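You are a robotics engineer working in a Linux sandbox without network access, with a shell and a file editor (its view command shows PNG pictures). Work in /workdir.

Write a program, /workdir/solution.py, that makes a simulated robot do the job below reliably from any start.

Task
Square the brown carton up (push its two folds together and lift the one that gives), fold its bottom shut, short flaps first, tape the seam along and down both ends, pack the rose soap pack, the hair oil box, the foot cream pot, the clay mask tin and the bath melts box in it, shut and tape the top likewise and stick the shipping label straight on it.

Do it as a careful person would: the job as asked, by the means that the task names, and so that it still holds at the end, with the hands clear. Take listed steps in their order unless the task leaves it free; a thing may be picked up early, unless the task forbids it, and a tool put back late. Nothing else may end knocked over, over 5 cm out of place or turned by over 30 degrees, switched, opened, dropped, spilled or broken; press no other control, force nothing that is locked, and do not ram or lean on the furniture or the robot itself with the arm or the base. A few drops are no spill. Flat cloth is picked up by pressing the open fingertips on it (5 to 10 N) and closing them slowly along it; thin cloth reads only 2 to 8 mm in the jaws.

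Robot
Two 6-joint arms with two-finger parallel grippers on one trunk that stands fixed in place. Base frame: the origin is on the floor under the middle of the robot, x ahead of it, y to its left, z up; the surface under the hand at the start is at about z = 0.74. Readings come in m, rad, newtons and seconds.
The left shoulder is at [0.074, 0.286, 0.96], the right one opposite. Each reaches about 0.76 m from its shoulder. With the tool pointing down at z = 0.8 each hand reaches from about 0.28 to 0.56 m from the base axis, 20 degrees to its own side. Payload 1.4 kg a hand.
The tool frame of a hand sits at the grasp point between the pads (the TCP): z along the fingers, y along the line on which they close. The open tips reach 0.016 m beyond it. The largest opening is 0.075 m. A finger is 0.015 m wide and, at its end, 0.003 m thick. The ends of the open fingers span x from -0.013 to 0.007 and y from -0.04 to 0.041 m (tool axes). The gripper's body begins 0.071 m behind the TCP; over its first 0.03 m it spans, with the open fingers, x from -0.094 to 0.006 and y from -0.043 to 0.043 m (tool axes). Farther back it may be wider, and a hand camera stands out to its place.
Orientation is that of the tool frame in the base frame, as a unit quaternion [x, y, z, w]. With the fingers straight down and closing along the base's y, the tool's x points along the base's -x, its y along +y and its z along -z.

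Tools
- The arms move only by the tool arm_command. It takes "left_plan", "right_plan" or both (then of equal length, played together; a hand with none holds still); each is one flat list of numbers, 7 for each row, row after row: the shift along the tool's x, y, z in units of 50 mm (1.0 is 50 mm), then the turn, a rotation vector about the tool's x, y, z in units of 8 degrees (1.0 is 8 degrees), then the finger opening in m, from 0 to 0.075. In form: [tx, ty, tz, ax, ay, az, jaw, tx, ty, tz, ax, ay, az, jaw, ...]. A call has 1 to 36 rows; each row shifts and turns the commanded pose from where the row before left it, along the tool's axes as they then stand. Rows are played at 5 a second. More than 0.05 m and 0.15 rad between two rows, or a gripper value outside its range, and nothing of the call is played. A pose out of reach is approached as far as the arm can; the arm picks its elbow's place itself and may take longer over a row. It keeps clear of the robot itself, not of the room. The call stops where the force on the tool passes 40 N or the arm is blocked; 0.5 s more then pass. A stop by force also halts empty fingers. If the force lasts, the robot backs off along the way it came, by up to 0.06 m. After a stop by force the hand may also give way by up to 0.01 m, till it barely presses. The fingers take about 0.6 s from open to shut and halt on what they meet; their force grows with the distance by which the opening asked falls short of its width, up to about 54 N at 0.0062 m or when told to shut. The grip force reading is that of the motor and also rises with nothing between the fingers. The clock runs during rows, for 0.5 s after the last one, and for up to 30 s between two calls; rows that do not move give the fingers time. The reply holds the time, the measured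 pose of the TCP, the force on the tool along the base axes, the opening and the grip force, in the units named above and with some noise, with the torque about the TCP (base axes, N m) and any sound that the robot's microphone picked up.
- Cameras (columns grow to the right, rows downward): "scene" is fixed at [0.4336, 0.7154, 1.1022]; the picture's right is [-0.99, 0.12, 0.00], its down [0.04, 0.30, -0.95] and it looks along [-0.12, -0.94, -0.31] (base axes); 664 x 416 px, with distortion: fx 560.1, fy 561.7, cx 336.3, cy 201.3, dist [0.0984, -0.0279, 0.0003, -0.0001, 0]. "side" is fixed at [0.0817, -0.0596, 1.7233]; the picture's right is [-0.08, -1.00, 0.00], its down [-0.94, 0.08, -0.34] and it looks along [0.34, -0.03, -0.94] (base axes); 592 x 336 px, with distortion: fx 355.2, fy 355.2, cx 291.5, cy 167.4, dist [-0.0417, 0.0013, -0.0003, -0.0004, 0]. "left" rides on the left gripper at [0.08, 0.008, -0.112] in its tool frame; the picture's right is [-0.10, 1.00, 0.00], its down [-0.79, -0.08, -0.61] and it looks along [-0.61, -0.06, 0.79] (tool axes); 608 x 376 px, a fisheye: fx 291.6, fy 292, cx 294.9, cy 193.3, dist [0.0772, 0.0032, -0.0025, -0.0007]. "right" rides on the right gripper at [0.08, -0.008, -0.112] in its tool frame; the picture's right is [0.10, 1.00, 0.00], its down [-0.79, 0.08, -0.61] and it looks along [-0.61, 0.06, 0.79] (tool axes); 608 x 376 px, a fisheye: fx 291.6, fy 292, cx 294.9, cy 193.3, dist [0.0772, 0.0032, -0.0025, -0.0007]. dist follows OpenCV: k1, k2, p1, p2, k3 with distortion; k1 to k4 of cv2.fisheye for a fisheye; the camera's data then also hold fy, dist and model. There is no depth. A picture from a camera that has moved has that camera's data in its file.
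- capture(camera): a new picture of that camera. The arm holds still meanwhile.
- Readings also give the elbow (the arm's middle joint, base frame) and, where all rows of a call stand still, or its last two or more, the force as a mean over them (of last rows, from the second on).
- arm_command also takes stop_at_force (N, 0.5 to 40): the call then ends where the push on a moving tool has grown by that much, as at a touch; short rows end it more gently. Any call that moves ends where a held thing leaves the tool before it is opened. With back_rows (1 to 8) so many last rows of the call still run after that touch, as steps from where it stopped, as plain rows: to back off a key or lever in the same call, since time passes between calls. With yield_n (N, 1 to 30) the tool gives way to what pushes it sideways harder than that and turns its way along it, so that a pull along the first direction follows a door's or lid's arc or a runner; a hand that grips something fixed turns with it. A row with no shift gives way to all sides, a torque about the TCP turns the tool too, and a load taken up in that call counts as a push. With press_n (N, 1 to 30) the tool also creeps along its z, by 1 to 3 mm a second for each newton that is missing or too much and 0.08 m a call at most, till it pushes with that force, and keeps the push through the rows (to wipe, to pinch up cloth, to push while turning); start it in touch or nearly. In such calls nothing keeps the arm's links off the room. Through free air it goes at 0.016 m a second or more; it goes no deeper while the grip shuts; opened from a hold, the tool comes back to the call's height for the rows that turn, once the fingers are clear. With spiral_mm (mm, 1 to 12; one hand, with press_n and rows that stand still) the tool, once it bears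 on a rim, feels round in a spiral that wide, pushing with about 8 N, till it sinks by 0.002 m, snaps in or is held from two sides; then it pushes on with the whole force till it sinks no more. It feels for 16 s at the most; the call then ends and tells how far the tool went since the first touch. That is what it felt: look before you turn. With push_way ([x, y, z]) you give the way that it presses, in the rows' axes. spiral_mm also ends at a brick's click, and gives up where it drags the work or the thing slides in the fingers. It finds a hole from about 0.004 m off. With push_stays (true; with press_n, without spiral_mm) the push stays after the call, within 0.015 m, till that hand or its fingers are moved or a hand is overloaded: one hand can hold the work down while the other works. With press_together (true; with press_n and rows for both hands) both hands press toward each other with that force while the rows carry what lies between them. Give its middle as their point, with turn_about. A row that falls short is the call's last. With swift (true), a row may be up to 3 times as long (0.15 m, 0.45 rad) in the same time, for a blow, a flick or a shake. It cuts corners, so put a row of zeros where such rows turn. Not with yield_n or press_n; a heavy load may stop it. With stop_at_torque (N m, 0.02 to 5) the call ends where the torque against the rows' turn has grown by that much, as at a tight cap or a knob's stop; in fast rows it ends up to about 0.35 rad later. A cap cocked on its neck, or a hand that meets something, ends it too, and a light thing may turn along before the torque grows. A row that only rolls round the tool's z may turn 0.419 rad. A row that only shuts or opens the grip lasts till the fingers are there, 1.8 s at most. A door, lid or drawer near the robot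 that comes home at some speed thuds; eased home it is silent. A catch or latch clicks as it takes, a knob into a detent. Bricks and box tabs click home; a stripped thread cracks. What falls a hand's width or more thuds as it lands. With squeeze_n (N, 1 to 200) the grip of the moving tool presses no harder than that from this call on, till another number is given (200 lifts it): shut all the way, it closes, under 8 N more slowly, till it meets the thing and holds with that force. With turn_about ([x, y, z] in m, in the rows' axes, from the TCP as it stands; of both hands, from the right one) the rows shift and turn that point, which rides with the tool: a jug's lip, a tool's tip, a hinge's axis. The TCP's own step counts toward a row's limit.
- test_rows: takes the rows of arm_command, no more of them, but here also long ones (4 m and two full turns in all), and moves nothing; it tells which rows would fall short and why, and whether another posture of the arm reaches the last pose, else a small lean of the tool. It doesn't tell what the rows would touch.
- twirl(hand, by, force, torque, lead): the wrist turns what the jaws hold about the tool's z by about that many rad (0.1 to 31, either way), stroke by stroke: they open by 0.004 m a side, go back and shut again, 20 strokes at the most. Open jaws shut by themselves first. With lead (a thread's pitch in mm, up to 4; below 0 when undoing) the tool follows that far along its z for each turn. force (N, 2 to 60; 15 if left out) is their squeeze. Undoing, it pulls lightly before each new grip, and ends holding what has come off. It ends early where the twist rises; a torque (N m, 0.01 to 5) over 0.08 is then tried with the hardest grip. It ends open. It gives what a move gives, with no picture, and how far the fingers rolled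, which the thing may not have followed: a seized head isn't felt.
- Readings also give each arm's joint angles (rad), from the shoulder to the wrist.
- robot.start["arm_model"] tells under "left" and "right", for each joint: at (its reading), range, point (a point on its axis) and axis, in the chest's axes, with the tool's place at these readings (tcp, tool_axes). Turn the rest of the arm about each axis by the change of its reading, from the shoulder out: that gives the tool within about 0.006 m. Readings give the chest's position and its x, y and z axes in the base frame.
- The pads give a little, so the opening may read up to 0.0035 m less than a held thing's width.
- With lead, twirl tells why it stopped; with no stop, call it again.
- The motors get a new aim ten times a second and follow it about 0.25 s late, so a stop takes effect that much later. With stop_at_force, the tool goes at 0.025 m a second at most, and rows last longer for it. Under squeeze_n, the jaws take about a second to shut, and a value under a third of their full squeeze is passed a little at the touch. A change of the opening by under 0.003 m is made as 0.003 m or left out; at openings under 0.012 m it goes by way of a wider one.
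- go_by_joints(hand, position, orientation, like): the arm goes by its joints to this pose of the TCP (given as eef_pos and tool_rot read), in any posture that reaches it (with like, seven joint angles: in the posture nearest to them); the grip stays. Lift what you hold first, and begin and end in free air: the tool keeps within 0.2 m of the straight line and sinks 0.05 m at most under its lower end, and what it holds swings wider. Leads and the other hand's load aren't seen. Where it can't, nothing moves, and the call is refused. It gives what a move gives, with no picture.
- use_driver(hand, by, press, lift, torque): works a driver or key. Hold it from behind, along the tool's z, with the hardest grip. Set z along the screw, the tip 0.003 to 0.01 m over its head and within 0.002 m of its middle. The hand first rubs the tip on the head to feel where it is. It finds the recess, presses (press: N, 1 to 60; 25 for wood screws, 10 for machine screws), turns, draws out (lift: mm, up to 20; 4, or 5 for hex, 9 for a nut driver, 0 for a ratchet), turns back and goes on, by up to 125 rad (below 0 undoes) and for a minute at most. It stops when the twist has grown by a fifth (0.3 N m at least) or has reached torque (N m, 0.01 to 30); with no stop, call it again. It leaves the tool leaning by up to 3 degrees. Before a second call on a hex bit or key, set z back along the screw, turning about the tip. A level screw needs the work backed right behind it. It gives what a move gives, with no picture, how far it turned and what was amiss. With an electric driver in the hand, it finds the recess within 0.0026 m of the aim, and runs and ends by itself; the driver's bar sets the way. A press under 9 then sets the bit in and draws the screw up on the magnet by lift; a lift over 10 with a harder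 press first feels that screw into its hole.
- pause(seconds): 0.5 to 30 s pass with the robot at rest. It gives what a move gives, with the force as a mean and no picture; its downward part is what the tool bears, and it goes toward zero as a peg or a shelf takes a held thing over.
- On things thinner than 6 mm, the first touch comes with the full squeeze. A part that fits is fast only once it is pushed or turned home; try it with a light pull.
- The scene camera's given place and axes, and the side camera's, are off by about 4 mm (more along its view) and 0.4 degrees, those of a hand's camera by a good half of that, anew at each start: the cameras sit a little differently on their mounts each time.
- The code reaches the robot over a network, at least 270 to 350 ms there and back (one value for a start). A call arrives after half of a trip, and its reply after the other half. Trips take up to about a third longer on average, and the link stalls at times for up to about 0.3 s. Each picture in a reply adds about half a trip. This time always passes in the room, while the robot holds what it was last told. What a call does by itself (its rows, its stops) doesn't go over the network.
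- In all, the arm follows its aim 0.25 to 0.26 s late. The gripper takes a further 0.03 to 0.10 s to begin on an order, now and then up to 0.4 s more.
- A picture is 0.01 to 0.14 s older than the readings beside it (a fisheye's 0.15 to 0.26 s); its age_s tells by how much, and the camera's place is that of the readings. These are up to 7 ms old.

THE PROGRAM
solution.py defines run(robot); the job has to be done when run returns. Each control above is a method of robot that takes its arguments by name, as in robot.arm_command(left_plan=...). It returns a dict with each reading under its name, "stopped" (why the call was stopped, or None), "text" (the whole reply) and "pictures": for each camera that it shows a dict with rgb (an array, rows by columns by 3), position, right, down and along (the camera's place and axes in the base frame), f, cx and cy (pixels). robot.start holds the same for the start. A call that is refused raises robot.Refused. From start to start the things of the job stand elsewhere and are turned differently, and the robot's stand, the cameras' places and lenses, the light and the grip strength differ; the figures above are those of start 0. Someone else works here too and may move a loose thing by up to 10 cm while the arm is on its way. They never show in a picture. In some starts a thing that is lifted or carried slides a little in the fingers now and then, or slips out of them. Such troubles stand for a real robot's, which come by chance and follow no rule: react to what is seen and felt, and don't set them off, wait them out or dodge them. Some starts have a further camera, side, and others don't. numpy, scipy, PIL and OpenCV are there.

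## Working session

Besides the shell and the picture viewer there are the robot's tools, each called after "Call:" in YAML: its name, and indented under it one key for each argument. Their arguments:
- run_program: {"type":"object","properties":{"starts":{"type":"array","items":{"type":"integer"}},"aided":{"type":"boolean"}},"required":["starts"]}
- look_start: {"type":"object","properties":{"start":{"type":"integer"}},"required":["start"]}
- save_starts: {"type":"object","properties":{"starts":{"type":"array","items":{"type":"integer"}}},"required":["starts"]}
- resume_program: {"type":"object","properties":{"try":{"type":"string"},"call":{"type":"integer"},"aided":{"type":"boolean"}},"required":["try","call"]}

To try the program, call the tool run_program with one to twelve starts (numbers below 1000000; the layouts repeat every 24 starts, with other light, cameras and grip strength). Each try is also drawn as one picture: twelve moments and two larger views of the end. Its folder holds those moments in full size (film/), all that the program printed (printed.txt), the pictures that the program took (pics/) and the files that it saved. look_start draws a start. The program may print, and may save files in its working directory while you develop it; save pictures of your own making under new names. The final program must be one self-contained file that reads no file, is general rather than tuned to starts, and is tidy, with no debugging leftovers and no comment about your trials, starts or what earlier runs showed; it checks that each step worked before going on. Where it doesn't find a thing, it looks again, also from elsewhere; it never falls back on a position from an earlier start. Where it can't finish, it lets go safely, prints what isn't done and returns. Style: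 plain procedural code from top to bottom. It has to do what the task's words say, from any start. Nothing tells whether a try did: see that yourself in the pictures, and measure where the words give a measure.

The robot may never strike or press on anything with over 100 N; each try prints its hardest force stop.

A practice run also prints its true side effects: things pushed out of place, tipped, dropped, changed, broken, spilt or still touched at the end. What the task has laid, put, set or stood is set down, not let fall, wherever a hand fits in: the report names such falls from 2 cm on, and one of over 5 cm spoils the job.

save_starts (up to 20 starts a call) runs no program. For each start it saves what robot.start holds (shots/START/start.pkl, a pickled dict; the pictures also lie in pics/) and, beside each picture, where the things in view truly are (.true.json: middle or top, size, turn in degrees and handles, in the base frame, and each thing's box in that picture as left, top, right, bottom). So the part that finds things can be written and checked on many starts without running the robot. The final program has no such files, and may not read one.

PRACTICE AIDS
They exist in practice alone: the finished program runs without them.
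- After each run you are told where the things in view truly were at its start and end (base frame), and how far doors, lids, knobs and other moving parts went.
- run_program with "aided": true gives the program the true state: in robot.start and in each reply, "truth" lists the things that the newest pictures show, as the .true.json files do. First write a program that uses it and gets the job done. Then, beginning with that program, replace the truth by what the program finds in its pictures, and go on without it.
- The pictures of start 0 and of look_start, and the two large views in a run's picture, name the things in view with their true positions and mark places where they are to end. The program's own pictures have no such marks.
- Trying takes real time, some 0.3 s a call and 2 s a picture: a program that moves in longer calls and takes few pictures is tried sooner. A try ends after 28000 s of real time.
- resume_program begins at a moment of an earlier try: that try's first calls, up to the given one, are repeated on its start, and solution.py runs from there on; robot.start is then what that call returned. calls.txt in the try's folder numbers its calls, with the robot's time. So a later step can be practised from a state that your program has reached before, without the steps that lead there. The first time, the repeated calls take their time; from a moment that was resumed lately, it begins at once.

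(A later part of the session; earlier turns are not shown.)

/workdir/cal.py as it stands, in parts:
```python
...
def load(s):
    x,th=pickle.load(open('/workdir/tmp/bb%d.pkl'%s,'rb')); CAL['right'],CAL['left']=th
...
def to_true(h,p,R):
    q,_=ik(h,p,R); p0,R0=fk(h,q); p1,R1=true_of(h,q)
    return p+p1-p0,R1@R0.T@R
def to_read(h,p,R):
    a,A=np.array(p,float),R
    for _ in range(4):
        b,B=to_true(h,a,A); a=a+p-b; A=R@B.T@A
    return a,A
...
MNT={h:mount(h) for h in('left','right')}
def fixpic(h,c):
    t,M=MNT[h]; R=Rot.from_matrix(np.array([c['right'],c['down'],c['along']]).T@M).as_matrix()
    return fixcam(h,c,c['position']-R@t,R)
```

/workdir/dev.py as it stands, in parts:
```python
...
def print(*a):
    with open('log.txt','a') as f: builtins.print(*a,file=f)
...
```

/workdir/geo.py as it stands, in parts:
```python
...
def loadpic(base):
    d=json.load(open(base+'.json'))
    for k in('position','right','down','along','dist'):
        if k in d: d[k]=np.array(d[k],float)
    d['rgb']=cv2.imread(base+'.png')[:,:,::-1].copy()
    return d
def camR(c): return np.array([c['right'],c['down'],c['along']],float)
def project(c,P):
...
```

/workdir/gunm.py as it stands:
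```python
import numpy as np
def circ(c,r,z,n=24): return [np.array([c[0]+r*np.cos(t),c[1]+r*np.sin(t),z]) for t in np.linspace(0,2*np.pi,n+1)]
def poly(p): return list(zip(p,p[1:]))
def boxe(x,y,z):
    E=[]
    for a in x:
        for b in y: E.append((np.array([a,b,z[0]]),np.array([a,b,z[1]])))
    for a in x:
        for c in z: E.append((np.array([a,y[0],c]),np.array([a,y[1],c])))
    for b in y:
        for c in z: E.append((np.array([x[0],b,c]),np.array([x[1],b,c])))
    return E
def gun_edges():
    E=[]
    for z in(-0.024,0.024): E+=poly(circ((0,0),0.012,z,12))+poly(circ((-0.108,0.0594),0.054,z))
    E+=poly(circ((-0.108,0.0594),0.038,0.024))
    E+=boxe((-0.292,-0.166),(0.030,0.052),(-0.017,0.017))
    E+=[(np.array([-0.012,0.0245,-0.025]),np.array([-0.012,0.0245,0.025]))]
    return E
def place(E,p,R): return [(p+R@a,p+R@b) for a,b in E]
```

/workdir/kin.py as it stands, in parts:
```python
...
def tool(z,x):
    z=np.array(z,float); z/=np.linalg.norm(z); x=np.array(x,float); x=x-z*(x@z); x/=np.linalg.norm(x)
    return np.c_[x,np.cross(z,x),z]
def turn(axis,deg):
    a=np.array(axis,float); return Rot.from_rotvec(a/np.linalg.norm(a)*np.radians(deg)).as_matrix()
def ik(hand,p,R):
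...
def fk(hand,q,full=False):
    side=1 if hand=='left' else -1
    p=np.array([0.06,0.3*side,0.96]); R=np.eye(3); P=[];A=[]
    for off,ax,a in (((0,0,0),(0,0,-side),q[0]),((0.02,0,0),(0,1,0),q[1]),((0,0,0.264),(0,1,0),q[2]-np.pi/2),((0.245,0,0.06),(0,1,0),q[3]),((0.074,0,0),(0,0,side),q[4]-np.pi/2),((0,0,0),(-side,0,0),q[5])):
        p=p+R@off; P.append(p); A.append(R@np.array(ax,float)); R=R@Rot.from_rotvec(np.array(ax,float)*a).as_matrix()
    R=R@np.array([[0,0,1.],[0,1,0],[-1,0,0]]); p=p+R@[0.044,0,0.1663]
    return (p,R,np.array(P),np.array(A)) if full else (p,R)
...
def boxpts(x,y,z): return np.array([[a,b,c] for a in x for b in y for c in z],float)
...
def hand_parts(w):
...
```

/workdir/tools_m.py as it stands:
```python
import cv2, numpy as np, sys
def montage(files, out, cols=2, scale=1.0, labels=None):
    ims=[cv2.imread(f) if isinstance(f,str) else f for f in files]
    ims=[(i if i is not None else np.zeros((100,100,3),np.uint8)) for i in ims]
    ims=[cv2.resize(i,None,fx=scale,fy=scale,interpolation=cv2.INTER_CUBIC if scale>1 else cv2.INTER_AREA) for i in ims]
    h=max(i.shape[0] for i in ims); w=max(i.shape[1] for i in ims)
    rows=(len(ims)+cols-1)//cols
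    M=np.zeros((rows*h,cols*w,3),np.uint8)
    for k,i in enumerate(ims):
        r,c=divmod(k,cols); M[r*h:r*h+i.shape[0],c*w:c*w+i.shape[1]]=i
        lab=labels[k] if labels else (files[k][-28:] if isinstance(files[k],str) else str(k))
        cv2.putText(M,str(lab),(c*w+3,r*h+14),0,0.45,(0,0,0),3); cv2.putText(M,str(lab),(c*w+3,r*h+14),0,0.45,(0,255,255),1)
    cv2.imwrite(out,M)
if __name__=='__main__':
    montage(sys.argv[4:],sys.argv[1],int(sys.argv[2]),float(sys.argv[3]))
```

View /workdir/tmp/a.png

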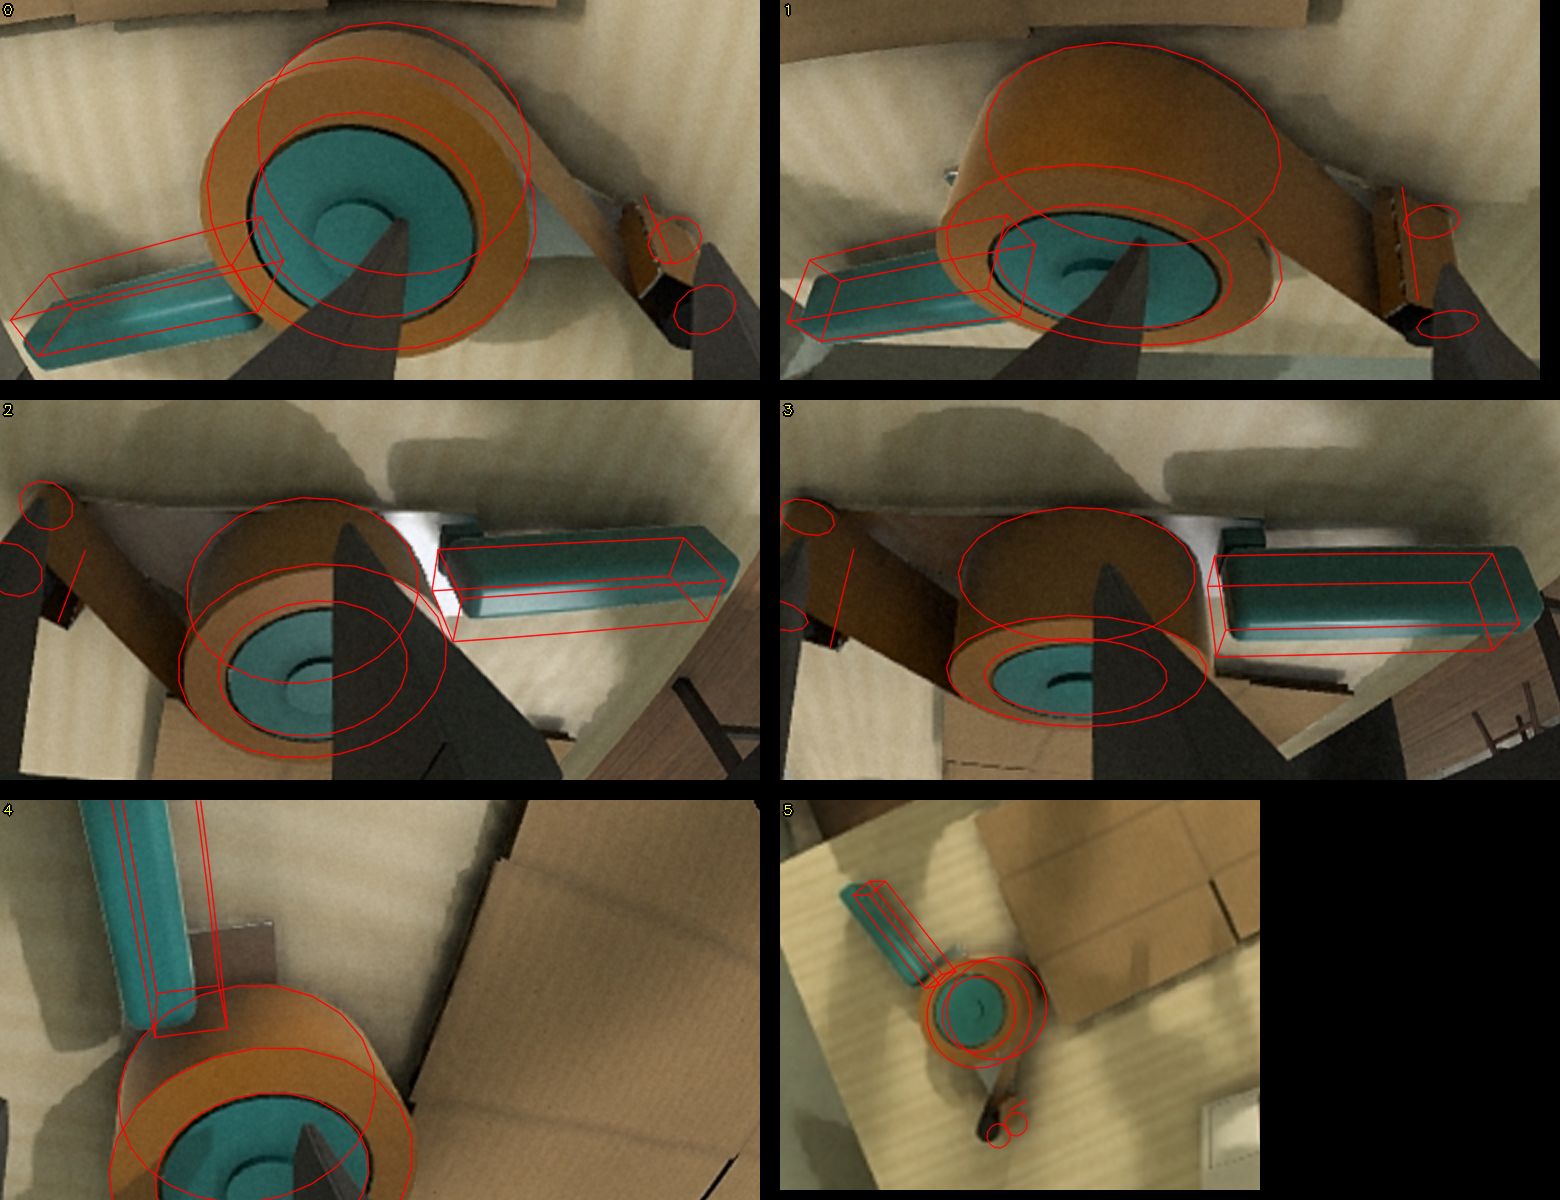

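```bash
cd /workdir && cat > fitter.py <<'E'
import numpy as np, cv2
from scipy.ndimage import map_coordinates
from geo import *
from kin import *
CHANNELS=np.array([[0.2,0.2,0.2],[2.0,-2.0,0.0],[0.0,1.2,-1.2]])
def prep(c):
    if 'log' not in c:
        c['log']=np.log(cv2.GaussianBlur(c['rgb'].astype(np.float32),(0,0),0.7)+10)@CHANNELS.T.astype(np.float32)
    if 'free' not in c: c['free']=np.ones(c['rgb'].shape[:2],np.uint8)
    return c
def blot(c,parts,grow=3):
    m=np.zeros(c['rgb'].shape[:2],np.uint8)
    for P in parts:
        P=np.vstack([P,((P[:,None]+P)/2).reshape(-1,3)]); P=P[(P-c['position'])@c['along']>0.005]
        if len(P)>2: cv2.fillConvexPoly(m,cv2.convexHull(project(c,P).clip(-3000,3000).astype(np.int32)),1)
    prep(c)['free']=c['free']&(1-cv2.dilate(m,np.ones((2*grow+1,)*2,np.uint8)))
def sample(im,uv):
    s=uv.shape[:-1]; uv=uv.reshape(s[0],-1,2).astype(np.float32)
    return cv2.remap(im,uv[...,0],uv[...,1],cv2.INTER_LINEAR if im.dtype==np.float32 else cv2.INTER_NEAREST).reshape(s+im.shape[2:])
def hidden(eye,P,faces,slack=0.004):
    out=np.zeros(len(P),bool); d=P-eye
    for F in faces:
        n=np.cross(F[1]-F[0],F[2]-F[0]); n=n/np.linalg.norm(n); t=((F[0]-eye)@n)/(d@n+1e-12); X=eye+d*t[:,None]
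        side=np.cross(n,np.roll(F,-1,0)-F); side/=np.linalg.norm(side,axis=1,keepdims=True)
        out|=(t>0)&(t<1)&(np.abs((P-F[0])@n)>slack*0.3)&((1-t)*np.linalg.norm(d,axis=1)>slack)&((X@side.T-(F*side).sum(1)).min(1)>-0.0005)
    return out
def line(a,b,n): 
    t=(np.arange(n)+0.5)/n; return np.stack([a+(b-a)*t[:,None],np.tile((b-a)/np.linalg.norm(b-a),(n,1))],1)
def ring(c,r,n):
    t=np.arange(n)*2*np.pi/n; e=np.c_[np.cos(t),np.sin(t),0*t]
    return np.stack([np.array(c)+r*e,e[:,[1,0,2]]*[-1,1,0]],1)
def profile(c,S,reach):
    u=project(c,S[:,0]); t=project(c,S[:,0]+0.001*S[:,1])-u; t/=np.linalg.norm(t,axis=1,keepdims=True)+1e-9; n=t[:,::-1]*[1,-1]
    o=np.arange(-reach-1.5,reach+1.6,0.5); G=u[:,None,None]+o[None,:,None,None]*n[:,None,None]+np.array([-2,-1,0,1,2.])[None,None,:,None]*t[:,None,None]
    v=sample(c['log'],G).mean(2); ok=sample(c['free'],G).min(2)
    g=np.linalg.norm(v[:,4:]-v[:,:-4],axis=2)*ok[:,4:]*ok[:,:-4]
    return u,n,o[2:-2],g,ok[:,len(o)//2]>0
def fit(pics,model,x0,sd,reaches=(10,6,4,2.5,2.5),camsd=None,x=None):
    x0=np.array(x0,float); x=x0.copy() if x is None else np.array(x,float); sd=np.array(sd,float); m=len(x)
    y=np.zeros((len(pics),6))
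    for reach in reaches:
        obs=[]
        for k,c in enumerate(pics):
            cc=shifted(prep(c),y[k]); S,faces,keep=model(x,c['position']); keep=keep&~hidden(c['position'],S[:,0],faces)&((S[:,0]-c['position'])@c['along']>0.02)
            idx=np.where(keep)[0]
            if len(idx)==0: continue
            u,n,o,g,ok=profile(cc,S[idx],reach)
            pk=(g[:,1:-1]>=g[:,:-2])&(g[:,1:-1]>g[:,2:]); sc=np.minimum(g[:,1:-1],0.3)**0.7*pk*np.exp(-0.5*(o[1:-1]/reach*1.3)**2); b=sc.argmax(1)+1; r=np.arange(len(b))
            gm,ga,gb=g[r,b],g[r,b-1],g[r,b+1]; off=o[b]+0.25*(gb-ga)/np.maximum(2*gm-ga-gb,1e-6)
            w=np.clip((gm-0.025)/0.08,0,1)*ok*(sc.max(1)>0)
            obs.append((k,idx,u+n*np.clip(off,-reach,reach)[:,None],n,w,ok))
        def res(v):
            out=[]
            for k,idx,u,n,w,ok in obs:
                cc=shifted(pics[k],v[m+6*k:m+6*k+6]) if camsd is not None else pics[k]
                out.append(((project(cc,model(v[:m],pics[k]['position'])[0][idx,0])-u)*n).sum(1))
            return np.concatenate(out)
        v=np.r_[x,y.ravel()] if camsd is not None else x; s=np.r_[sd,np.tile(camsd,len(pics))] if camsd is not None else sd; v0=np.r_[x0,np.zeros(len(v)-m)]
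        W=np.concatenate([o[4] for o in obs]); r=res(v); J=np.array([(res(v+e*1e-3)-r)/1e-3 for e in np.diag(s)]).T; d=np.zeros(len(v))
        for _ in range(5):
            e=r+J@d; w=W/(1+(e/(0.3*reach))**2)/(0.8*reach)**2; A=J.T@(J*w[:,None])+np.eye(len(v))
            d=-np.linalg.solve(A,J.T@(r*w)+(v-v0)/s)
        v=v+d*s; x=v[:m]
        if camsd is not None: y=v[m:].reshape(-1,6)
    seen=np.concatenate([o[5] for o in obs])
    return x,dict(q=(W*(np.abs(e)<1.3)).sum()/max(1,seen.sum()),n=seen.sum(),sd=(np.sqrt(np.diag(np.linalg.inv(A)))*s)[:m],y=y)
def shifted(c,d):
    if not np.any(d): return c
    c=dict(c); Q=Rot.from_rotvec(d[3:]).as_matrix(); c['position']=c['position']+d[:3]
    for k in('right','down','along'): c[k]=Q@c[k]
    return c
def overlay(c,model,x,s=1):
    im=cv2.resize(c['rgb'][:,:,::-1],None,fx=s,fy=s,interpolation=cv2.INTER_CUBIC); prep(c)
    S,faces,keep=model(x,c['position']); keep=keep&~hidden(c['position'],S[:,0],faces)&((S[:,0]-c['position'])@c['along']>0.02)
    if keep.any():
      u=project(c,S[keep,0]); ok=sample(c['free'],u[:,None])[:,0]
      for p,o in zip((u+0.5)*s-0.5,ok): cv2.circle(im,tuple(np.round(p*8).astype(int).clip(-30000,30000).tolist()),8,(0,0,255) if o else (255,0,0),-1,cv2.LINE_AA,3)
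    return im
def boxfaces(x,y,z):
    P=boxpts(x,y,z); return [P[list(i)] for i in((0,1,3,2),(4,6,7,5),(0,4,5,1),(2,3,7,6),(0,2,6,4),(1,5,7,3))]
def cylinder(c,r,z0,z1,eye,n=32):
    c=np.array([c[0],c[1],0.]); d=(eye-c)*[1,1,0]; D=np.linalg.norm(d); d/=D; e=np.array([-d[1],d[0],0]); k=min(r/D,0.99)
    tang=[c+r*(k*d+s*np.sqrt(1-k*k)*e) for s in(1,-1)]
    a,b=ring(c+[0,0,z0],r,n),ring(c+[0,0,z1],r,n); front=(a[:,0]-c)@d>r*k
    S=np.vstack([a,b]+[line(t+[0,0,z0],t+[0,0,z1],5) for t in tang]); keep=np.r_[front|(eye[2]<z0),front|(eye[2]>z1),np.ones(10,bool)]
    q=ring(c,r*0.97,10)[:,0]; t0,t1=[c+(t-c)*0.95 for t in tang]
    return S,[q+[0,0,z0+0.001],q+[0,0,z1-0.001],np.array([t0+[0,0,z0],t1+[0,0,z0],t1+[0,0,z1],t0+[0,0,z1]])],keep
def block(x,y,z,eye,n=(8,8,8),inner=True):
    B=(x,y,z); S=[];keep=[]
    for ax in range(3):
        i,j=(ax+1)%3,(ax+2)%3
        for a in(0,1):
            for b in(0,1):
                p=np.zeros((2,3)); p[:,ax]=B[ax]; p[:,i]=B[i][a]; p[:,j]=B[j][b]; S.append(line(p[0],p[1],n[ax]))
                va,vb=(eye[i]-B[i][a])*(2*a-1)>0,(eye[j]-B[j][b])*(2*b-1)>0; keep+=[(va or vb) if inner else va!=vb]*n[ax]
    return np.vstack(S),boxfaces(*[(a+0.001,b-0.001) for a,b in B]),np.array(keep)
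def placed(parts,p,R):
    S=np.vstack([a[0] for a in parts])@R.T; S[:,0]+=p
    return S,[F@R.T+p for a in parts for F in a[1]],np.concatenate([a[2] for a in parts])
E
cat > tmp/v.py <<'E'
import sys; sys.path.insert(0,'/workdir')
from cal import *; from fitter import *; from tools_m import montage
np.set_printoptions(precision=4,suppress=True,linewidth=200)
load(3); pics=[]
for n in('003','008','013','018','022','026','031','036','040'):
    c0=loadpic('runs/004_start3/pics/%s_right'%n); c=fixpic('right',c0); t,M=MNT['right']; R=camR(c).T@M; p=c['position']-R@t
    blot(c,[P@R.T+p for P in hand_parts(0.075)[:9]]); pics.append(c)
def gun(x,eye):
    p=np.array([x[0],x[1],0.74]); R=turn([0,0,1],np.degrees(x[2])); e=R.T@(eye-p)
    hub=ring((x[3],x[4],x[6]),x[7],28)
    return placed([cylinder((0,0),x[8],x[6]-0.048,x[9],e,12),cylinder(x[3:5],x[5],x[16],x[6],e),(hub,[],np.ones(28,bool)),block(x[10:12],x[12:14],x[14:16],e,(12,3,3),False)],p,R)
x0=[0.565,-0.4465,np.radians(15),-0.108,0.0594,0.054,0.056,0.038,0.012,0.056,-0.295,-0.17,0.024,0.044,0.012,0.046,0.006]
x,i=fit(pics,gun,x0,[0.005,0.005,0.03]+[0.005]*14,(10,8,6,5,4,3,2.5,2.5),camsd=[0.0015]*3+[0.005]*3)
print(x,i)
montage([overlay(shifted(c,y),gun,x) for c,y in zip(pics,i['y'])],'tmp/a.png',3,1)
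E
time python3 tmp/v.py
```

```text
Traceback (most recent call last):
  File "/workdir/tmp/v.py", line 7, in <module>
    blot(c,[P@R.T+p for P in hand_parts(0.075)[:9]]); pics.append(c)
    ~~~~^^^^^^^^^^^^^^^^^^^^^^^^^^^^^^^^^^^^^^^^^^^^
  File "/workdir/fitter.py", line 16, in blot
    prep(c)['free']=c['free']&(1-cv2.dilate(m,np.ones((2*grow+1,)*2,np.uint8)))
                    ~^^^^^^^^
KeyError: 'free'

real	0m0.584s
user	0m0.598s
sys	0m0.054s
```

View /workdir/tmp/a.png

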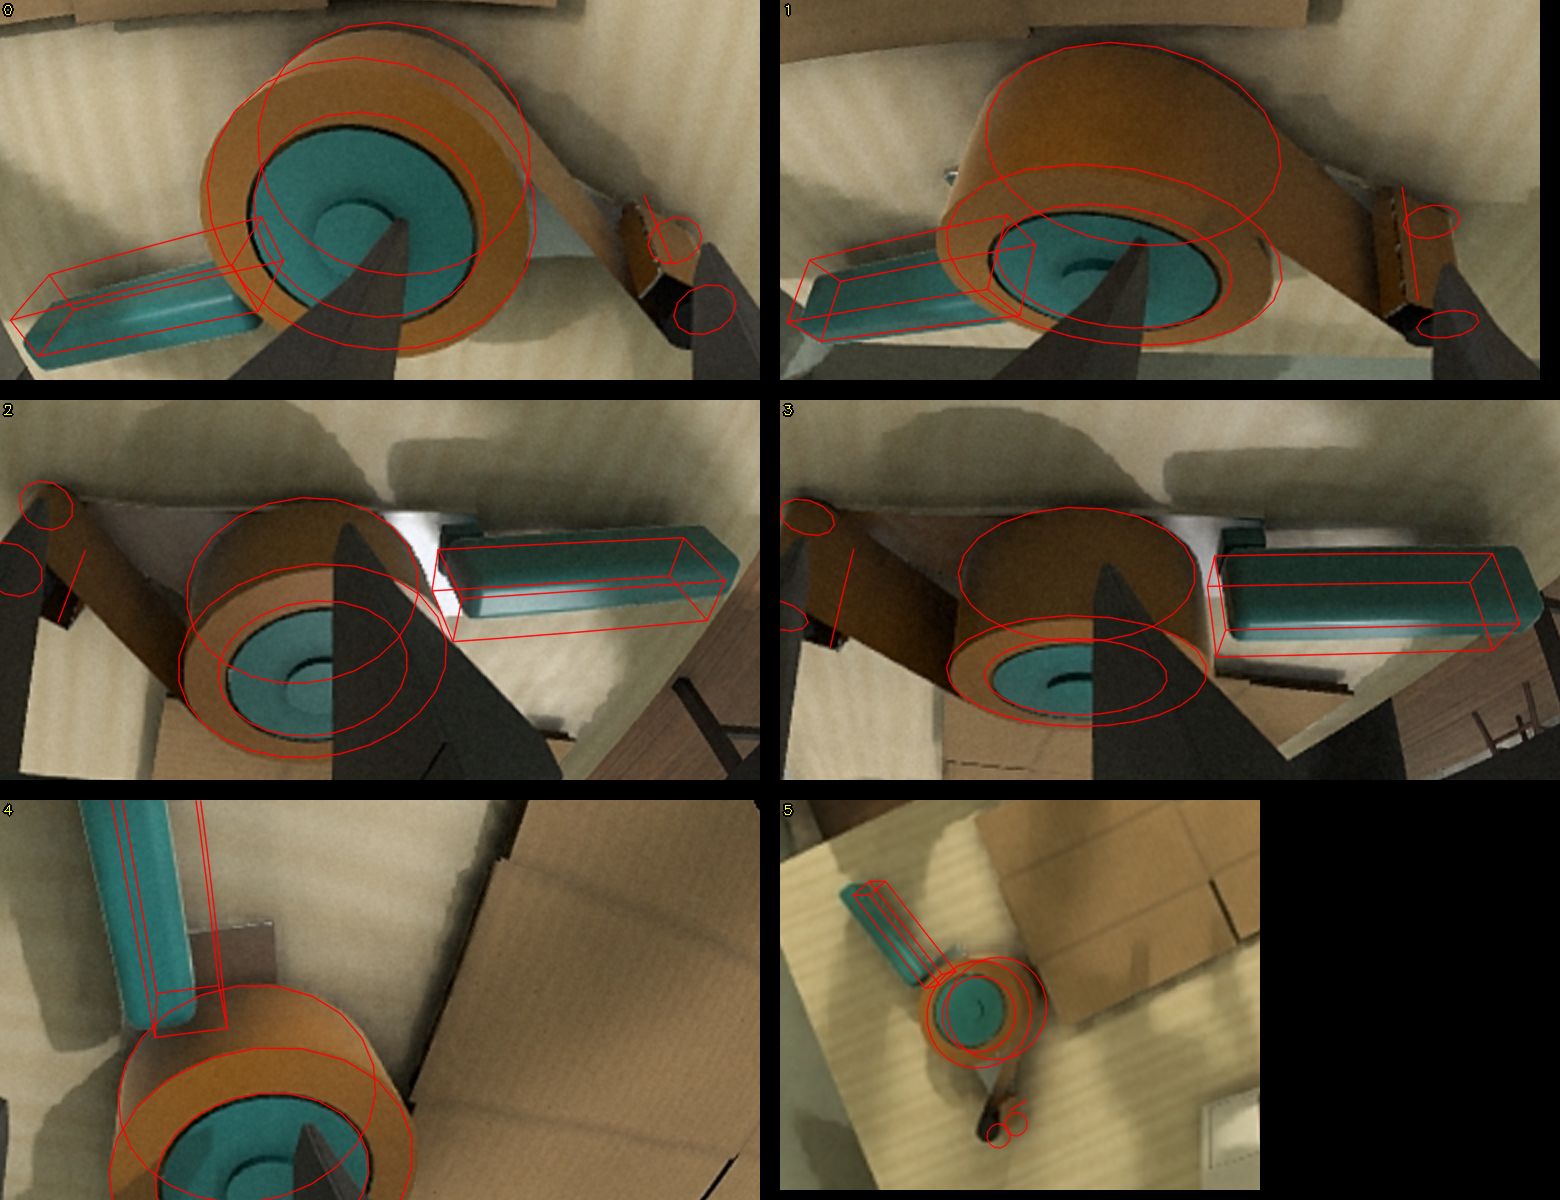

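```bash
cd /workdir && sed -i "s/    prep(c)\['free'\]=c\['free'\]&/    c['free']=prep(c)['free']\&/" fitter.py && time python3 tmp/v.py
```

```text
[ 0.5615 -0.4472  0.2738 -0.1051  0.0602  0.0541  0.056   0.0368  0.0119  0.0574 -0.293  -0.1655  0.0239  0.0432  0.0161  0.0448  0.0073] {'q': np.float64(0.8964838300432477), 'n': np.int64(784), 'sd': array([0.0009, 0.0007, 0.0062, 0.0007, 0.0007, 0.0002, 0.0008, 0.0002, 0.0002, 0.001 , 0.0015, 0.0009, 0.0014, 0.0014, 0.0011, 0.001 , 0.0011]), 'y': array([[-0.0011, -0.0004, -0.0003, -0.0014,  0.0016, -0.0003],
       [ 0.0002, -0.0004, -0.0005, -0.0014, -0.0005, -0.0001],
       [ 0.0009,  0.0017,  0.0004,  0.0008,  0.0009,  0.0014],
       [ 0.0006, -0.001 ,  0.0004, -0.002 , -0.0011, -0.0001],
       [ 0.001 , -0.0004,  0.0003, -0.0013, -0.0003, -0.0013],
       [ 0.0005, -0.0006,  0.    , -0.0019, -0.0001, -0.0007],
       [ 0.    ,  0.0007,  0.0001,  0.0012, -0.0027,  0.0002],
       [-0.0033,  0.0007, -0.0016, -0.0003,  0.0081,  0.0021],
       [ 0.0014, -0.0002,  0.0007, -0.0024, -0.0012,  0.0005]])}
real	0m5.507s
user	0m6.408s
sys	0m0.084s
```

View /workdir/tmp/a.png

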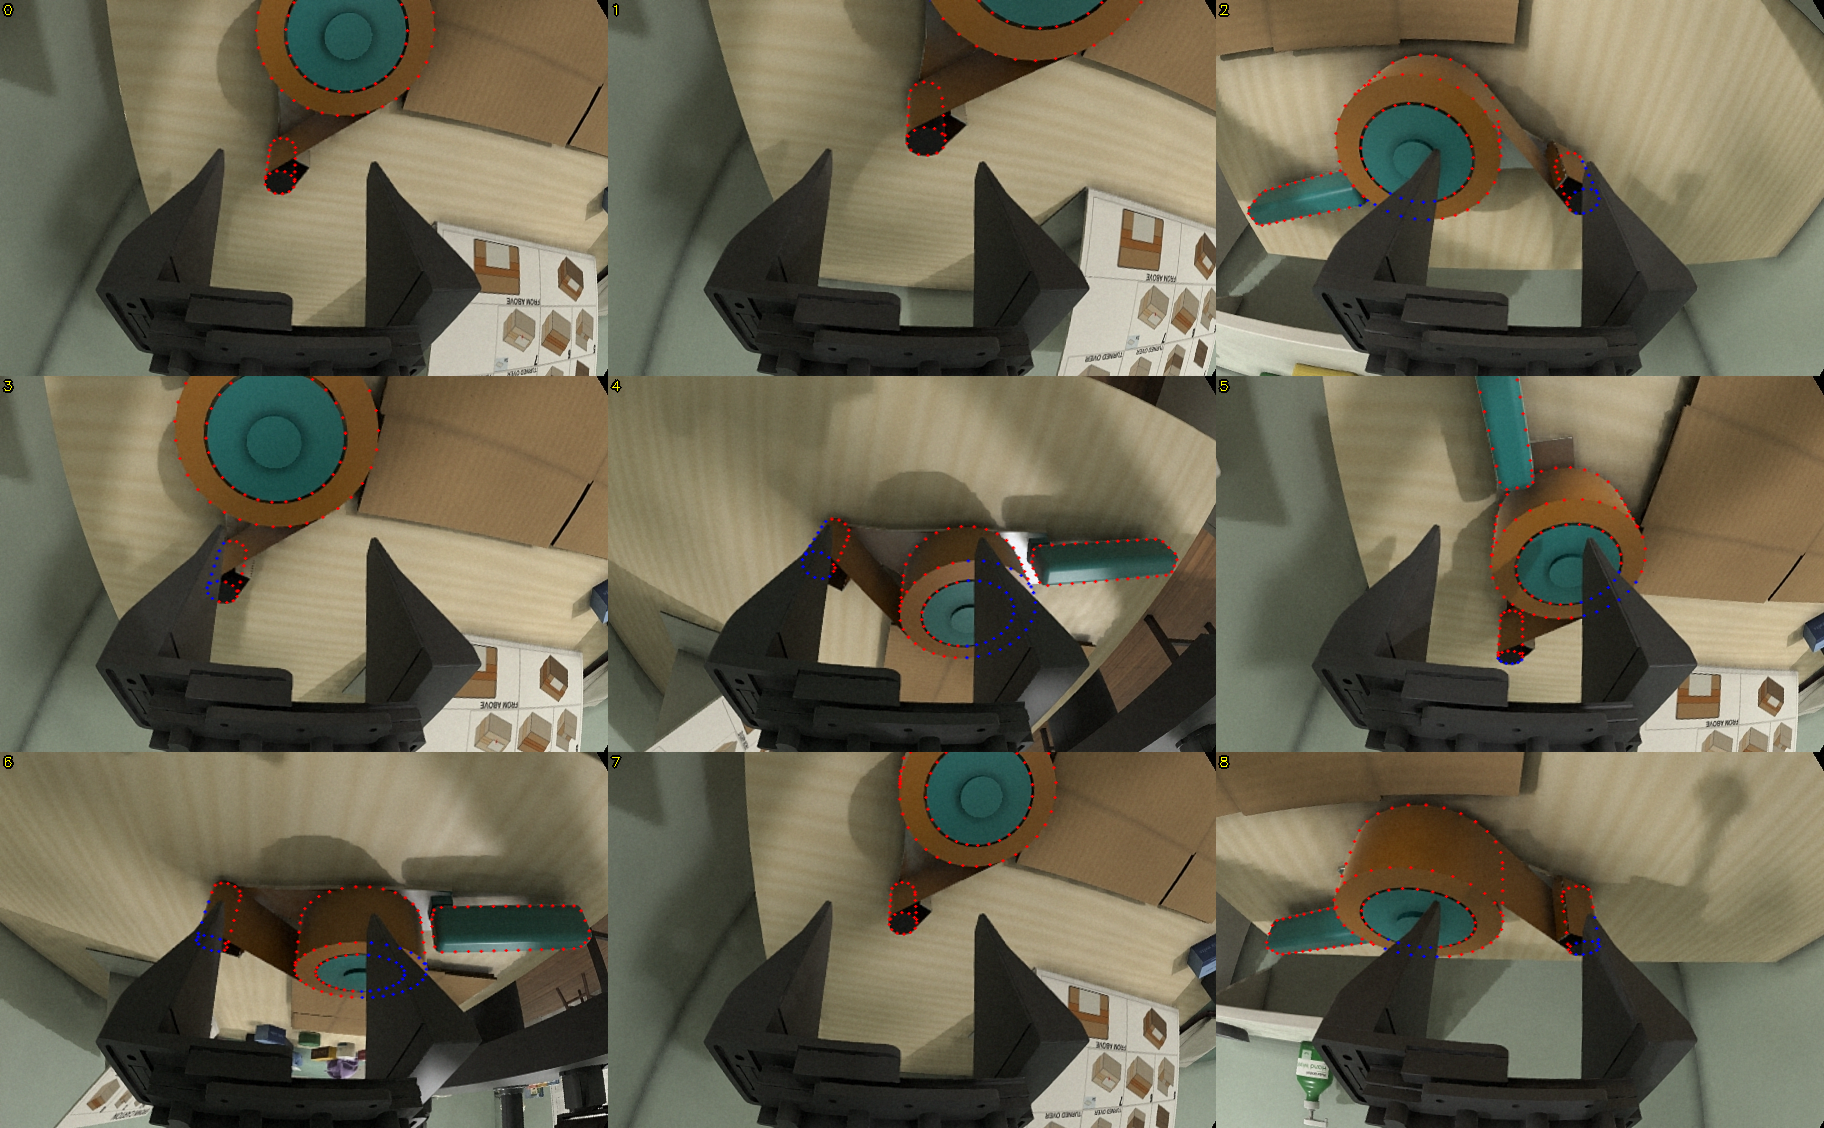

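```bash
cd /workdir && cat >> gunm.py <<'E'
from kin import *
def gun_at(p,sig,al):
    s,a=np.radians([sig,al]); e=np.array([np.cos(s),np.sin(s),0]); Z=np.array([0,0,1.])
    h=np.cos(a)*e-np.sin(a)*Z; n=np.cos(a)*Z+np.sin(a)*e
    return np.array(p,float),np.c_[h,n,np.cross(h,n)]
def grip_of(lam,flip=False,h=-0.192,u=-0.006):
    l=np.radians(lam); R=tool([np.sin(l),0,-np.cos(l)],[1 if flip else -1,0,0]); return np.array([h,0.0335,u]),R
def comp(a,b): return a[0]+a[1]@b[0],a[1]@b[1]
def inv(a): return -a[1].T@a[0],a[1].T
E
cat > tmp/v.py <<'E'
import sys; sys.path.insert(0,'/workdir')
from gunm import *
def stroke(c,sig,g,top):
    e=np.array([np.cos(np.radians(sig)),np.sin(np.radians(sig)),0]); out=[]
    for s,z,al in((0.125,-0.05,97),(0.117,0.0,97),(0.10,0.012,95),(0.0,0.012,70),(-0.10,0.012,40),(-0.117,0,35),(-0.117,-0.05,35),(-0.125,-0.06,70)):
        out.append(ik('right',*comp(gun_at(np.r_[c,top+z]+s*e,sig,al),g))[1])
    return out
for top in(0.84,0.915):
  print('top',top)
  for lam,flip in((0,0),(25,0),(45,0),(0,1),(20,1)):
    g=grip_of(lam,flip); print('lam',lam,'flip',flip)
    for c in((0.28,-0.1),(0.28,-0.27),(0.37,-0.1),(0.37,-0.25),(0.47,-0.08),(0.47,-0.2)):
        print('   ',c,' '.join('%d:%.2f'%(sig,m) for sig in range(-135,91,15) for m in[min(stroke(c,sig,g,top))] if m>0))
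E
python3 tmp/v.py
```

```text
top 0.84
lam 0 flip 0
    (0.28, -0.1) 
    (0.28, -0.27) 
    (0.37, -0.1) 
    (0.37, -0.25) 
    (0.47, -0.08) 
    (0.47, -0.2) 
lam 25 flip 0
    (0.28, -0.1) 
    (0.28, -0.27) 
    (0.37, -0.1) 
    (0.37, -0.25) 
    (0.47, -0.08) 
    (0.47, -0.2) 
lam 45 flip 0
    (0.28, -0.1) 
    (0.28, -0.27) 
    (0.37, -0.1) 
    (0.37, -0.25) 
    (0.47, -0.08) 
    (0.47, -0.2) 
lam 0 flip 1
    (0.28, -0.1) -60:0.08 -45:0.07
    (0.28, -0.27) -90:0.04
    (0.37, -0.1) -75:0.16 -60:0.23 -45:0.03
    (0.37, -0.25) -90:0.16 -75:0.05
    (0.47, -0.08) -90:0.32 -75:0.39 -60:0.34 -45:0.11
    (0.47, -0.2) -120:0.06 -105:0.18 -90:0.36 -75:0.26 -60:0.05
lam 20 flip 1
    (0.28, -0.1) -75:0.05 -60:0.18 -45:0.23 -30:0.29 -15:0.19 0:0.03
    (0.28, -0.27) -90:0.17 -75:0.16 -60:0.16 -45:0.18
    (0.37, -0.1) -75:0.22 -60:0.32 -45:0.43 -30:0.32 -15:0.00
    (0.37, -0.25) -105:0.16 -90:0.20 -75:0.27 -60:0.30 -45:0.15
    (0.47, -0.08) -75:0.33 -60:0.51 -45:0.69 -30:0.35
    (0.47, -0.2) -90:0.30 -75:0.44 -60:0.60 -45:0.33
top 0.915
lam 0 flip 0
    (0.28, -0.1) 
    (0.28, -0.27) 
    (0.37, -0.1) 
    (0.37, -0.25) 
    (0.47, -0.08) 
    (0.47, -0.2) 
lam 25 flip 0
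    (0.28, -0.1) 
    (0.28, -0.27) 
    (0.37, -0.1) 
    (0.37, -0.25) 
    (0.47, -0.08) 
    (0.47, -0.2) 
lam 45 flip 0
    (0.28, -0.1) 
    (0.28, -0.27) 
    (0.37, -0.1) 
    (0.37, -0.25) 
    (0.47, -0.08) 
    (0.47, -0.2) 
lam 0 flip 1
    (0.28, -0.1) -90:0.08 -75:0.20 -60:0.30 -45:0.36 -30:0.22 -15:0.03
    (0.28, -0.27) -120:0.00 -105:0.08 -90:0.15 -75:0.19 -60:0.13
    (0.37, -0.1) -105:0.12 -90:0.25 -75:0.36 -60:0.52 -45:0.39 -30:0.19
    (0.37, -0.25) -135:0.01 -120:0.13 -105:0.23 -90:0.36 -75:0.35 -60:0.21
    (0.47, -0.08) -90:0.22 -75:0.60 -60:0.59 -45:0.45 -30:0.30 -15:0.05
    (0.47, -0.2) -105:0.37 -90:0.53 -75:0.54 -60:0.43 -45:0.21
lam 20 flip 1
    (0.28, -0.1) -60:0.18 -45:0.23 -30:0.29 -15:0.32 0:0.19
    (0.28, -0.27) -75:0.16 -60:0.16
    (0.37, -0.1) -75:0.22 -60:0.32 -45:0.43 -30:0.50 -15:0.19
    (0.37, -0.25) -105:0.04 -90:0.20 -75:0.27 -60:0.34 -45:0.35 -30:0.06
    (0.47, -0.08) -75:0.15 -60:0.51 -45:0.50 -30:0.05
    (0.47, -0.2) -90:0.30 -75:0.44 -60:0.60 -45:0.29
```

```bash
cd /workdir && cat > tmp/v.py <<'E'
import sys; sys.path.insert(0,'/workdir')
from gunm import *
def stroke(c,sig,g,top):
    e=np.array([np.cos(np.radians(sig)),np.sin(np.radians(sig)),0]); out=[]
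    for s,z,al in((0.125,-0.05,97),(0.10,0.012,95),(0.0,0.012,70),(-0.10,0.012,40),(-0.117,-0.05,35),(-0.125,-0.06,70)):
        T=comp(gun_at(np.r_[c,top+z]+s*e,sig,al),g); q,m=ik('right',*T); print('   ',np.round(T[0],2),np.round(np.degrees(q)),round(m,2))
for lam,flip,sig,c in((45,0,0,(0.37,-0.1)),(45,0,30,(0.37,-0.1)),(45,0,60,(0.37,-0.15)),(20,1,-45,(0.37,-0.15))):
    print(lam,flip,sig); stroke(c,sig,grip_of(lam,flip),0.84)
for flip in(0,1):
  for lam in(0,20,30):
    for gx,gy,hd in((0.5615,-0.4472,15.7),(0.56,-0.52,19),(0.71,-0.54,10)):
      print(flip,lam,[(d,int(np.degrees(ik('right',*comp((np.array([gx,gy,0.771])+0.19*(turn([0,0,1],hd+d)-turn([0,0,1],hd))[:,0],turn([0,0,1],hd+d)),grip_of(lam,flip)))[0][5]))) for d in(0,15,30,45,60)])
E
python3 tmp/v.py
```

```text
45 0 0
    [ 0.55 -0.09  0.98] [ 7. 70. 14. 97. 45. 99.] -0.15
    [ 0.52 -0.09  1.04] [  7.  52.  33.  93.  45. 100.] -0.08
    [ 0.34 -0.09  1.04] [ 13. -12. 123.  39.  51. 106.] 0.21
    [ 0.14 -0.09  1.  ] [ 72. -81. 164.  36. 108. 130.] -0.21
    [ 0.11 -0.09  0.93] [106. -90. 179.  38. 138. 146.] -0.49
    [ 0.21 -0.09  0.97] [ 25. -43. 156.  29.  58. 118.] -0.01
45 0 30
    [ 0.52 -0.    0.98] [ 17.  73.  14. 112.  48.  73.] -0.7
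    [ 0.5  -0.02  1.04] [ 17.  66.  14. 117.  48.  72.] -0.61
    [ 0.34 -0.11  1.04] [ 8. 14. 94. 76. 42. 58.] 0.21
    [ 0.17 -0.21  1.  ] [-28. -14. 141.  88.  34.  -9.] -0.0
    [ 0.15 -0.22  0.93] [-41.   3. 153.  74.  39. -30.] 0.24
    [ 0.23 -0.17  0.97] [ -5.  -2. 130.  70.  44.  40.] 0.31
45 0 60
    [0.46 0.01 0.98] [ 25.  75.  14. 126.  58.  48.] -0.89
    [ 0.44 -0.02  1.04] [ 23.  68.  14. 132.  58.  45.] -0.83
    [ 0.35 -0.18  1.04] [  3.  41.  56. 117.  54.  13.] -0.51
    [ 0.25 -0.34  1.  ] [-31.  32.  91. 114.  58. -41.] -0.45
    [ 0.24 -0.37  0.93] [-37.  42.  96. 104.  61. -49.] -0.27
    [ 0.29 -0.28  0.97] [-14.  32.  90. 101.  65.  -2.] -0.23
20 1 -45
    [ 0.5  -0.27  0.98] [-13.  11. 116.  -1.  35. -24.] 0.57
    [ 0.48 -0.25  1.04] [-10.   0. 114.  10.  38. -22.] 0.63
    [ 0.35 -0.12  1.04] [ 32. -34. 142.   1.  84. -23.] 0.58
    [0.21 0.01 1.  ] [ 90.  -8. 142. -19. 148. -31.] 0.53
    [0.19 0.03 0.93] [ 94.  12. 145. -41. 154. -33.] 0.42
    [ 0.26 -0.03  0.97] [ 68. -25. 154. -18. 118. -11.] 0.37
0 0 [(0, -39), (15, -54), (30, -69), (45, -85), (60, -102)]
0 0 [(0, -53), (15, -68), (30, -84), (45, -100), (60, -117)]
0 0 [(0, -35), (15, -49), (30, -64), (45, -80), (60, -96)]
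0 20 [(0, -44), (15, -61), (30, -78), (45, -96), (60, -113)]
0 20 [(0, -58), (15, -75), (30, -93), (45, -110), (60, -126)]
0 20 [(0, -37), (15, -53), (30, -70), (45, -87), (60, -103)]
0 30 [(0, -45), (15, -64), (30, -83), (45, -102), (60, -119)]
0 30 [(0, -60), (15, -79), (30, -98), (45, -116), (60, -132)]
0 30 [(0, -37), (15, -54), (30, -72), (45, -90), (60, -108)]
1 0 [(0, 130), (15, 112), (30, 95), (45, 79), (60, 63)]
1 0 [(0, 116), (15, 99), (30, 82), (45, 67), (60, 51)]
1 0 [(0, 138), (15, 122), (30, 105), (45, 89), (60, 73)]
1 20 [(0, 123), (15, 104), (30, 86), (45, 69), (60, 54)]
1 20 [(0, 109), (15, 91), (30, 74), (45, 59), (60, 44)]
1 20 [(0, 136), (15, 117), (30, 100), (45, 82), (60, 66)]
1 30 [(0, 121), (15, 100), (30, 81), (45, 64), (60, 49)]
1 30 [(0, 106), (15, 87), (30, 69), (45, 54), (60, 40)]
1 30 [(0, 136), (15, 117), (30, 97), (45, 79), (60, 62)]
```

```bash
cd /workdir && cat > dev.py <<'E'
import numpy as np, cv2, time, pickle, builtins
from scipy.spatial.transform import Rotation as Rot
from kin import *
from geo import *
from cal import *
from gunm import *
from fitter import *
from tools_m import montage
np.set_printoptions(precision=3,suppress=True,linewidth=200)
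S={'jaw':{},'cmd':{}}
A=np.array; Z=A([0,0,1.]); HANDS=('left','right')
def print(*a):
    with open('log.txt','a') as f: builtins.print(*a,file=f)
def init(robot,s=3,n=0):
    S['robot']=robot; S['r']=robot.start; S['n']=n; load(s); S['pics']=[]
    for h in HANDS:
        w=robot.start.get(h+'_width',0.075); S['jaw'][h]=0.0 if robot.start.get(h+'_finger_force',0)>5 or w<0.002 else min(0.075,max(0,w)); S['cmd'][h]=pose(h)
def read(h): r=S['r']; return np.array(r[h+'_eef_pos']),Rot.from_quat(r[h+'_tool_rot']).as_matrix()
def pose(h): return to_true(h,*read(h))
def force(h): return np.array(S['r'][h+'_force'])
def width(h): return S['r'][h+'_width']
def ang(A,B): return np.linalg.norm(Rot.from_matrix(A.T@B).as_rotvec())
def between(a,b,t): return a[0]+(b[0]-a[0])*t,a[1]@Rot.from_rotvec(Rot.from_matrix(a[1].T@b[1]).as_rotvec()*t).as_matrix()
def call(**kw):
    r=S['robot'].arm_command(**kw); S['r']=r; S['n']+=1
    if r['stopped']: print('   STOPPED',r['stopped'][:90])
    extra=[l for l in r['text'].split('\n') if 'sound' in l.lower() or 'microphone' in l.lower() or 'heard' in l.lower()]
    if extra: print('   SOUND',extra)
    return r
def move(left=None,right=None,step=0.03,turnstep=0.12,hold=0,keep=False,**kw):
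    P={h:([w] if isinstance(w,tuple) else w) for h,w in(('left',left),('right',right)) if w is not None}
    cur={h:(S['cmd'][h] if keep is True or keep==h else pose(h)) for h in P}; last={h:to_read(h,*cur[h]) for h in P}; rows={h:[] for h in P}
    for k in range(len(next(iter(P.values())))):
        tg={h:(np.array(P[h][k][0],float),P[h][k][1]) for h in P}
        n=max(max(1,int(np.ceil(max(np.linalg.norm(tg[h][0]-cur[h][0])/step,ang(cur[h][1],tg[h][1])/turnstep)-1e-6))) for h in P)
        for h in P:
            if len(P[h][k])>2: S['jaw'][h]=P[h][k][2]
            worst=1
            for i in range(n):
                p,R=to_read(h,*between(cur[h],tg[h],(i+1)/n)); p0,R0=last[h]; last[h]=(p,R); q,m=ik(h,p,R)
                if m<worst: worst,qq=m,q
                rows[h].append([*(R0.T@(p-p0)/0.05),*(Rot.from_matrix(R0.T@R).as_rotvec()/np.radians(8)),S['jaw'][h]])
            if worst<0: print('   unreachable',h,tg[h][0],np.round(np.degrees(qq)),round(worst,2))
            cur[h]=tg[h]
    for h in P: rows[h]+=[[0]*6+[S['jaw'][h]]]*hold
    for i in range(0,len(rows[h]),36):
        r=call(**{h+'_plan':[float(v) for row in rows[h][i:i+36] for v in row] for h in P},**kw)
        if r['stopped']: break
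    for h in P: S['cmd'][h]=pose(h) if r['stopped'] else cur[h]
    return r
def settle(left=None,right=None,tol=0.002,n=2):
    for _ in range(n):
        bad={h:w for h,w in(('left',left),('right',right)) if w is not None and (np.linalg.norm(pose(h)[0]-w[0])>tol or ang(pose(h)[1],w[1])>0.025)}
        if not bad: break
        move(**bad)
def go(left=None,right=None,**kw):
    r=move(left,right,**kw)
    if not r['stopped']: settle(*[(w[-1] if isinstance(w,list) else w) for w in(left,right)])
    return S['r']
def jgo(h,T,floor=0.85,jaw=None):
    q0=ik(h,*pose(h))[0]; q1=ik(h,T[0],T[1])[0]; n=int(np.ceil(np.abs(q1-q0).max()/0.1))
    if jaw is not None: S['jaw'][h]=jaw
    H=np.vstack(hand_parts(0.075)); w=[fk(h,q0+(q1-q0)*t) for t in np.linspace(0,1,n+1)[1:-1]]
    w=[(p+[0,0,max(0,floor-(p+H@R.T)[:,2].min())],R) for p,R in w]+[T]
    return go(**{h:w},step=0.045,turnstep=0.14)
def rel(h,d,**kw):
    p,R=S['cmd'][h] if kw.get('keep') else pose(h); return move(**{h:(p+d,R)},**kw)
def grip(h,w,**kw):
    S['jaw'][h]=w; return call(**{h+'_plan':[0]*6+[w]},**kw)
def cap(c,tag=None):
    r=S['robot'].capture(camera=c); S['n']+=1
    if 'truth' in r: S['truth']={t['name']:t for t in r['truth']}
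    pic=r['pictures'][c]
    if c in HANDS: pic=fixpic(c,pic)
    pic['name']=c; pic['hands']={h:(pose(h),width(h)) for h in HANDS}; pic['tag']='%s %s'%(S['n'],tag or '')
    S['pics'].append(pic); pickle.dump(S['pics'],open('pics.pkl','wb'))
    return pic
def carton():
    T=S.get('truth',{}); c=T.get('brown carton',{})
    nm=lambda k:k[13]+({'w':'W','b':'B','t':'T'}[k[13:].split()[1][0]])
    print('   carton',c.get('centre'),c.get('yaw'),c.get('tilt'),' '.join('%s=%d'%(nm(k),t['now']) for k,t in sorted(T.items(),key=lambda kv:nm(kv[0])[::-1] if 'now' in kv[1] else '') if 'now' in t))
def show(tag=''):
    r=S['r']; print('[%d] %s t=%.0f'%(S['n'],tag,r['t']),*['| %s %d %d %d F %d %d %d w%.1f'%(h[0],*np.round(pose(h)[0]*1000),*np.round(force(h)),width(h)*1000) for h in HANDS])
def tip(t,R,jaw=None): return (np.array(t,float)-0.016*R[:,2],R)+(() if jaw is None else (jaw,))
def look(c='side',tag=None): cap(c,tag); carton(); return S['truth']
def viewpose(h,eye,target,prefer=None):
    t,M=MNT[h]; eye=A(eye,float); d=A(target)-eye; d/=np.linalg.norm(d); best=None
    for a in range(0,360,10):
        F=tool(d,[0.01,0.02,1])@turn([0,0,1],a); R=F@M; p=eye-R@t; m=min(ik(h,p,R)[1],0.4)+(0.3*F[:,1]@prefer if prefer is not None else 0)
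        if best is None or m>best[0]: best=(m,p,R)
    return best[1],best[2]
E
cat > sheet.py <<'E'
import sys,pickle,subprocess,numpy as np
from tools_m import montage
a=sys.argv[1:]; d=a[0] if a[0].startswith('runs') else subprocess.check_output(['./last.sh',a[0]],text=True).strip()
P=pickle.load(open(d+'/pics.pkl','rb')); cols=int(a[1]); sc=float(a[2])
if len(a)>3: P=[p for p in P if p['name'] in a[3].split(',') or p['tag'].split()[0] in a[3].split(',')]
montage([np.clip(255*(p['rgb'][:,:,::-1]/255.)**0.8,0,255).astype(np.uint8) for p in P],'tmp/a.png',cols,sc,[p['tag'] for p in P])
E
cat last.sh
cat > solution.py <<'E'
import sys; sys.path.insert(0,'/workdir')
from dev import *
def gtruth(c='side'):
    cap(c); print('   gun',S['truth'].get('teal tape gun'))
def run(robot):
    init(robot)
    G=(A([0.5615,-0.4472,0.771]),turn(Z,15.7)); g=grip_of(20,True,h=-0.195,u=-0.008)
    roll=G[0]+G[1]@[-0.105,0.06,0]; Q=turn(Z,9); G2=(roll+Q@(G[0]-roll),Q@G[1])
    T=comp(G2,g); print(np.degrees(ik('right',*to_read('right',*T))[0]))
    jgo('left',viewpose('left',[0.42,0.02,0.97],[0.4,-0.3,0.82]),jaw=0.0)
    jgo('right',(T[0]+0.1*Z,T[1]),jaw=0.075); show(); cap('right'); gtruth()
    go(right=T,step=0.015); show(); cap('right')
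    grip('right',0.0); show('gripped'); cap('right'); gtruth()
    rel('right',0.03*Z,step=0.01); show('lift'); gtruth(); cap('left')
    go(right=(T[0]+0.15*Z,T[1])); show('lift'); gtruth(); cap('left')
    U=comp(gun_at([0.42,-0.30,0.85],-60,45),g)
    jgo('right',U,floor=0.9); show('up'); gtruth(); cap('left'); cap('right'); cap('scene')
    S['r']=robot.pause(seconds=1); S['n']+=1; print(S['r']['text'])
E
```

```text
#!/bin/bash
ls -d /workdir/runs/* | sort | tail -${1:-1} | head -1
```

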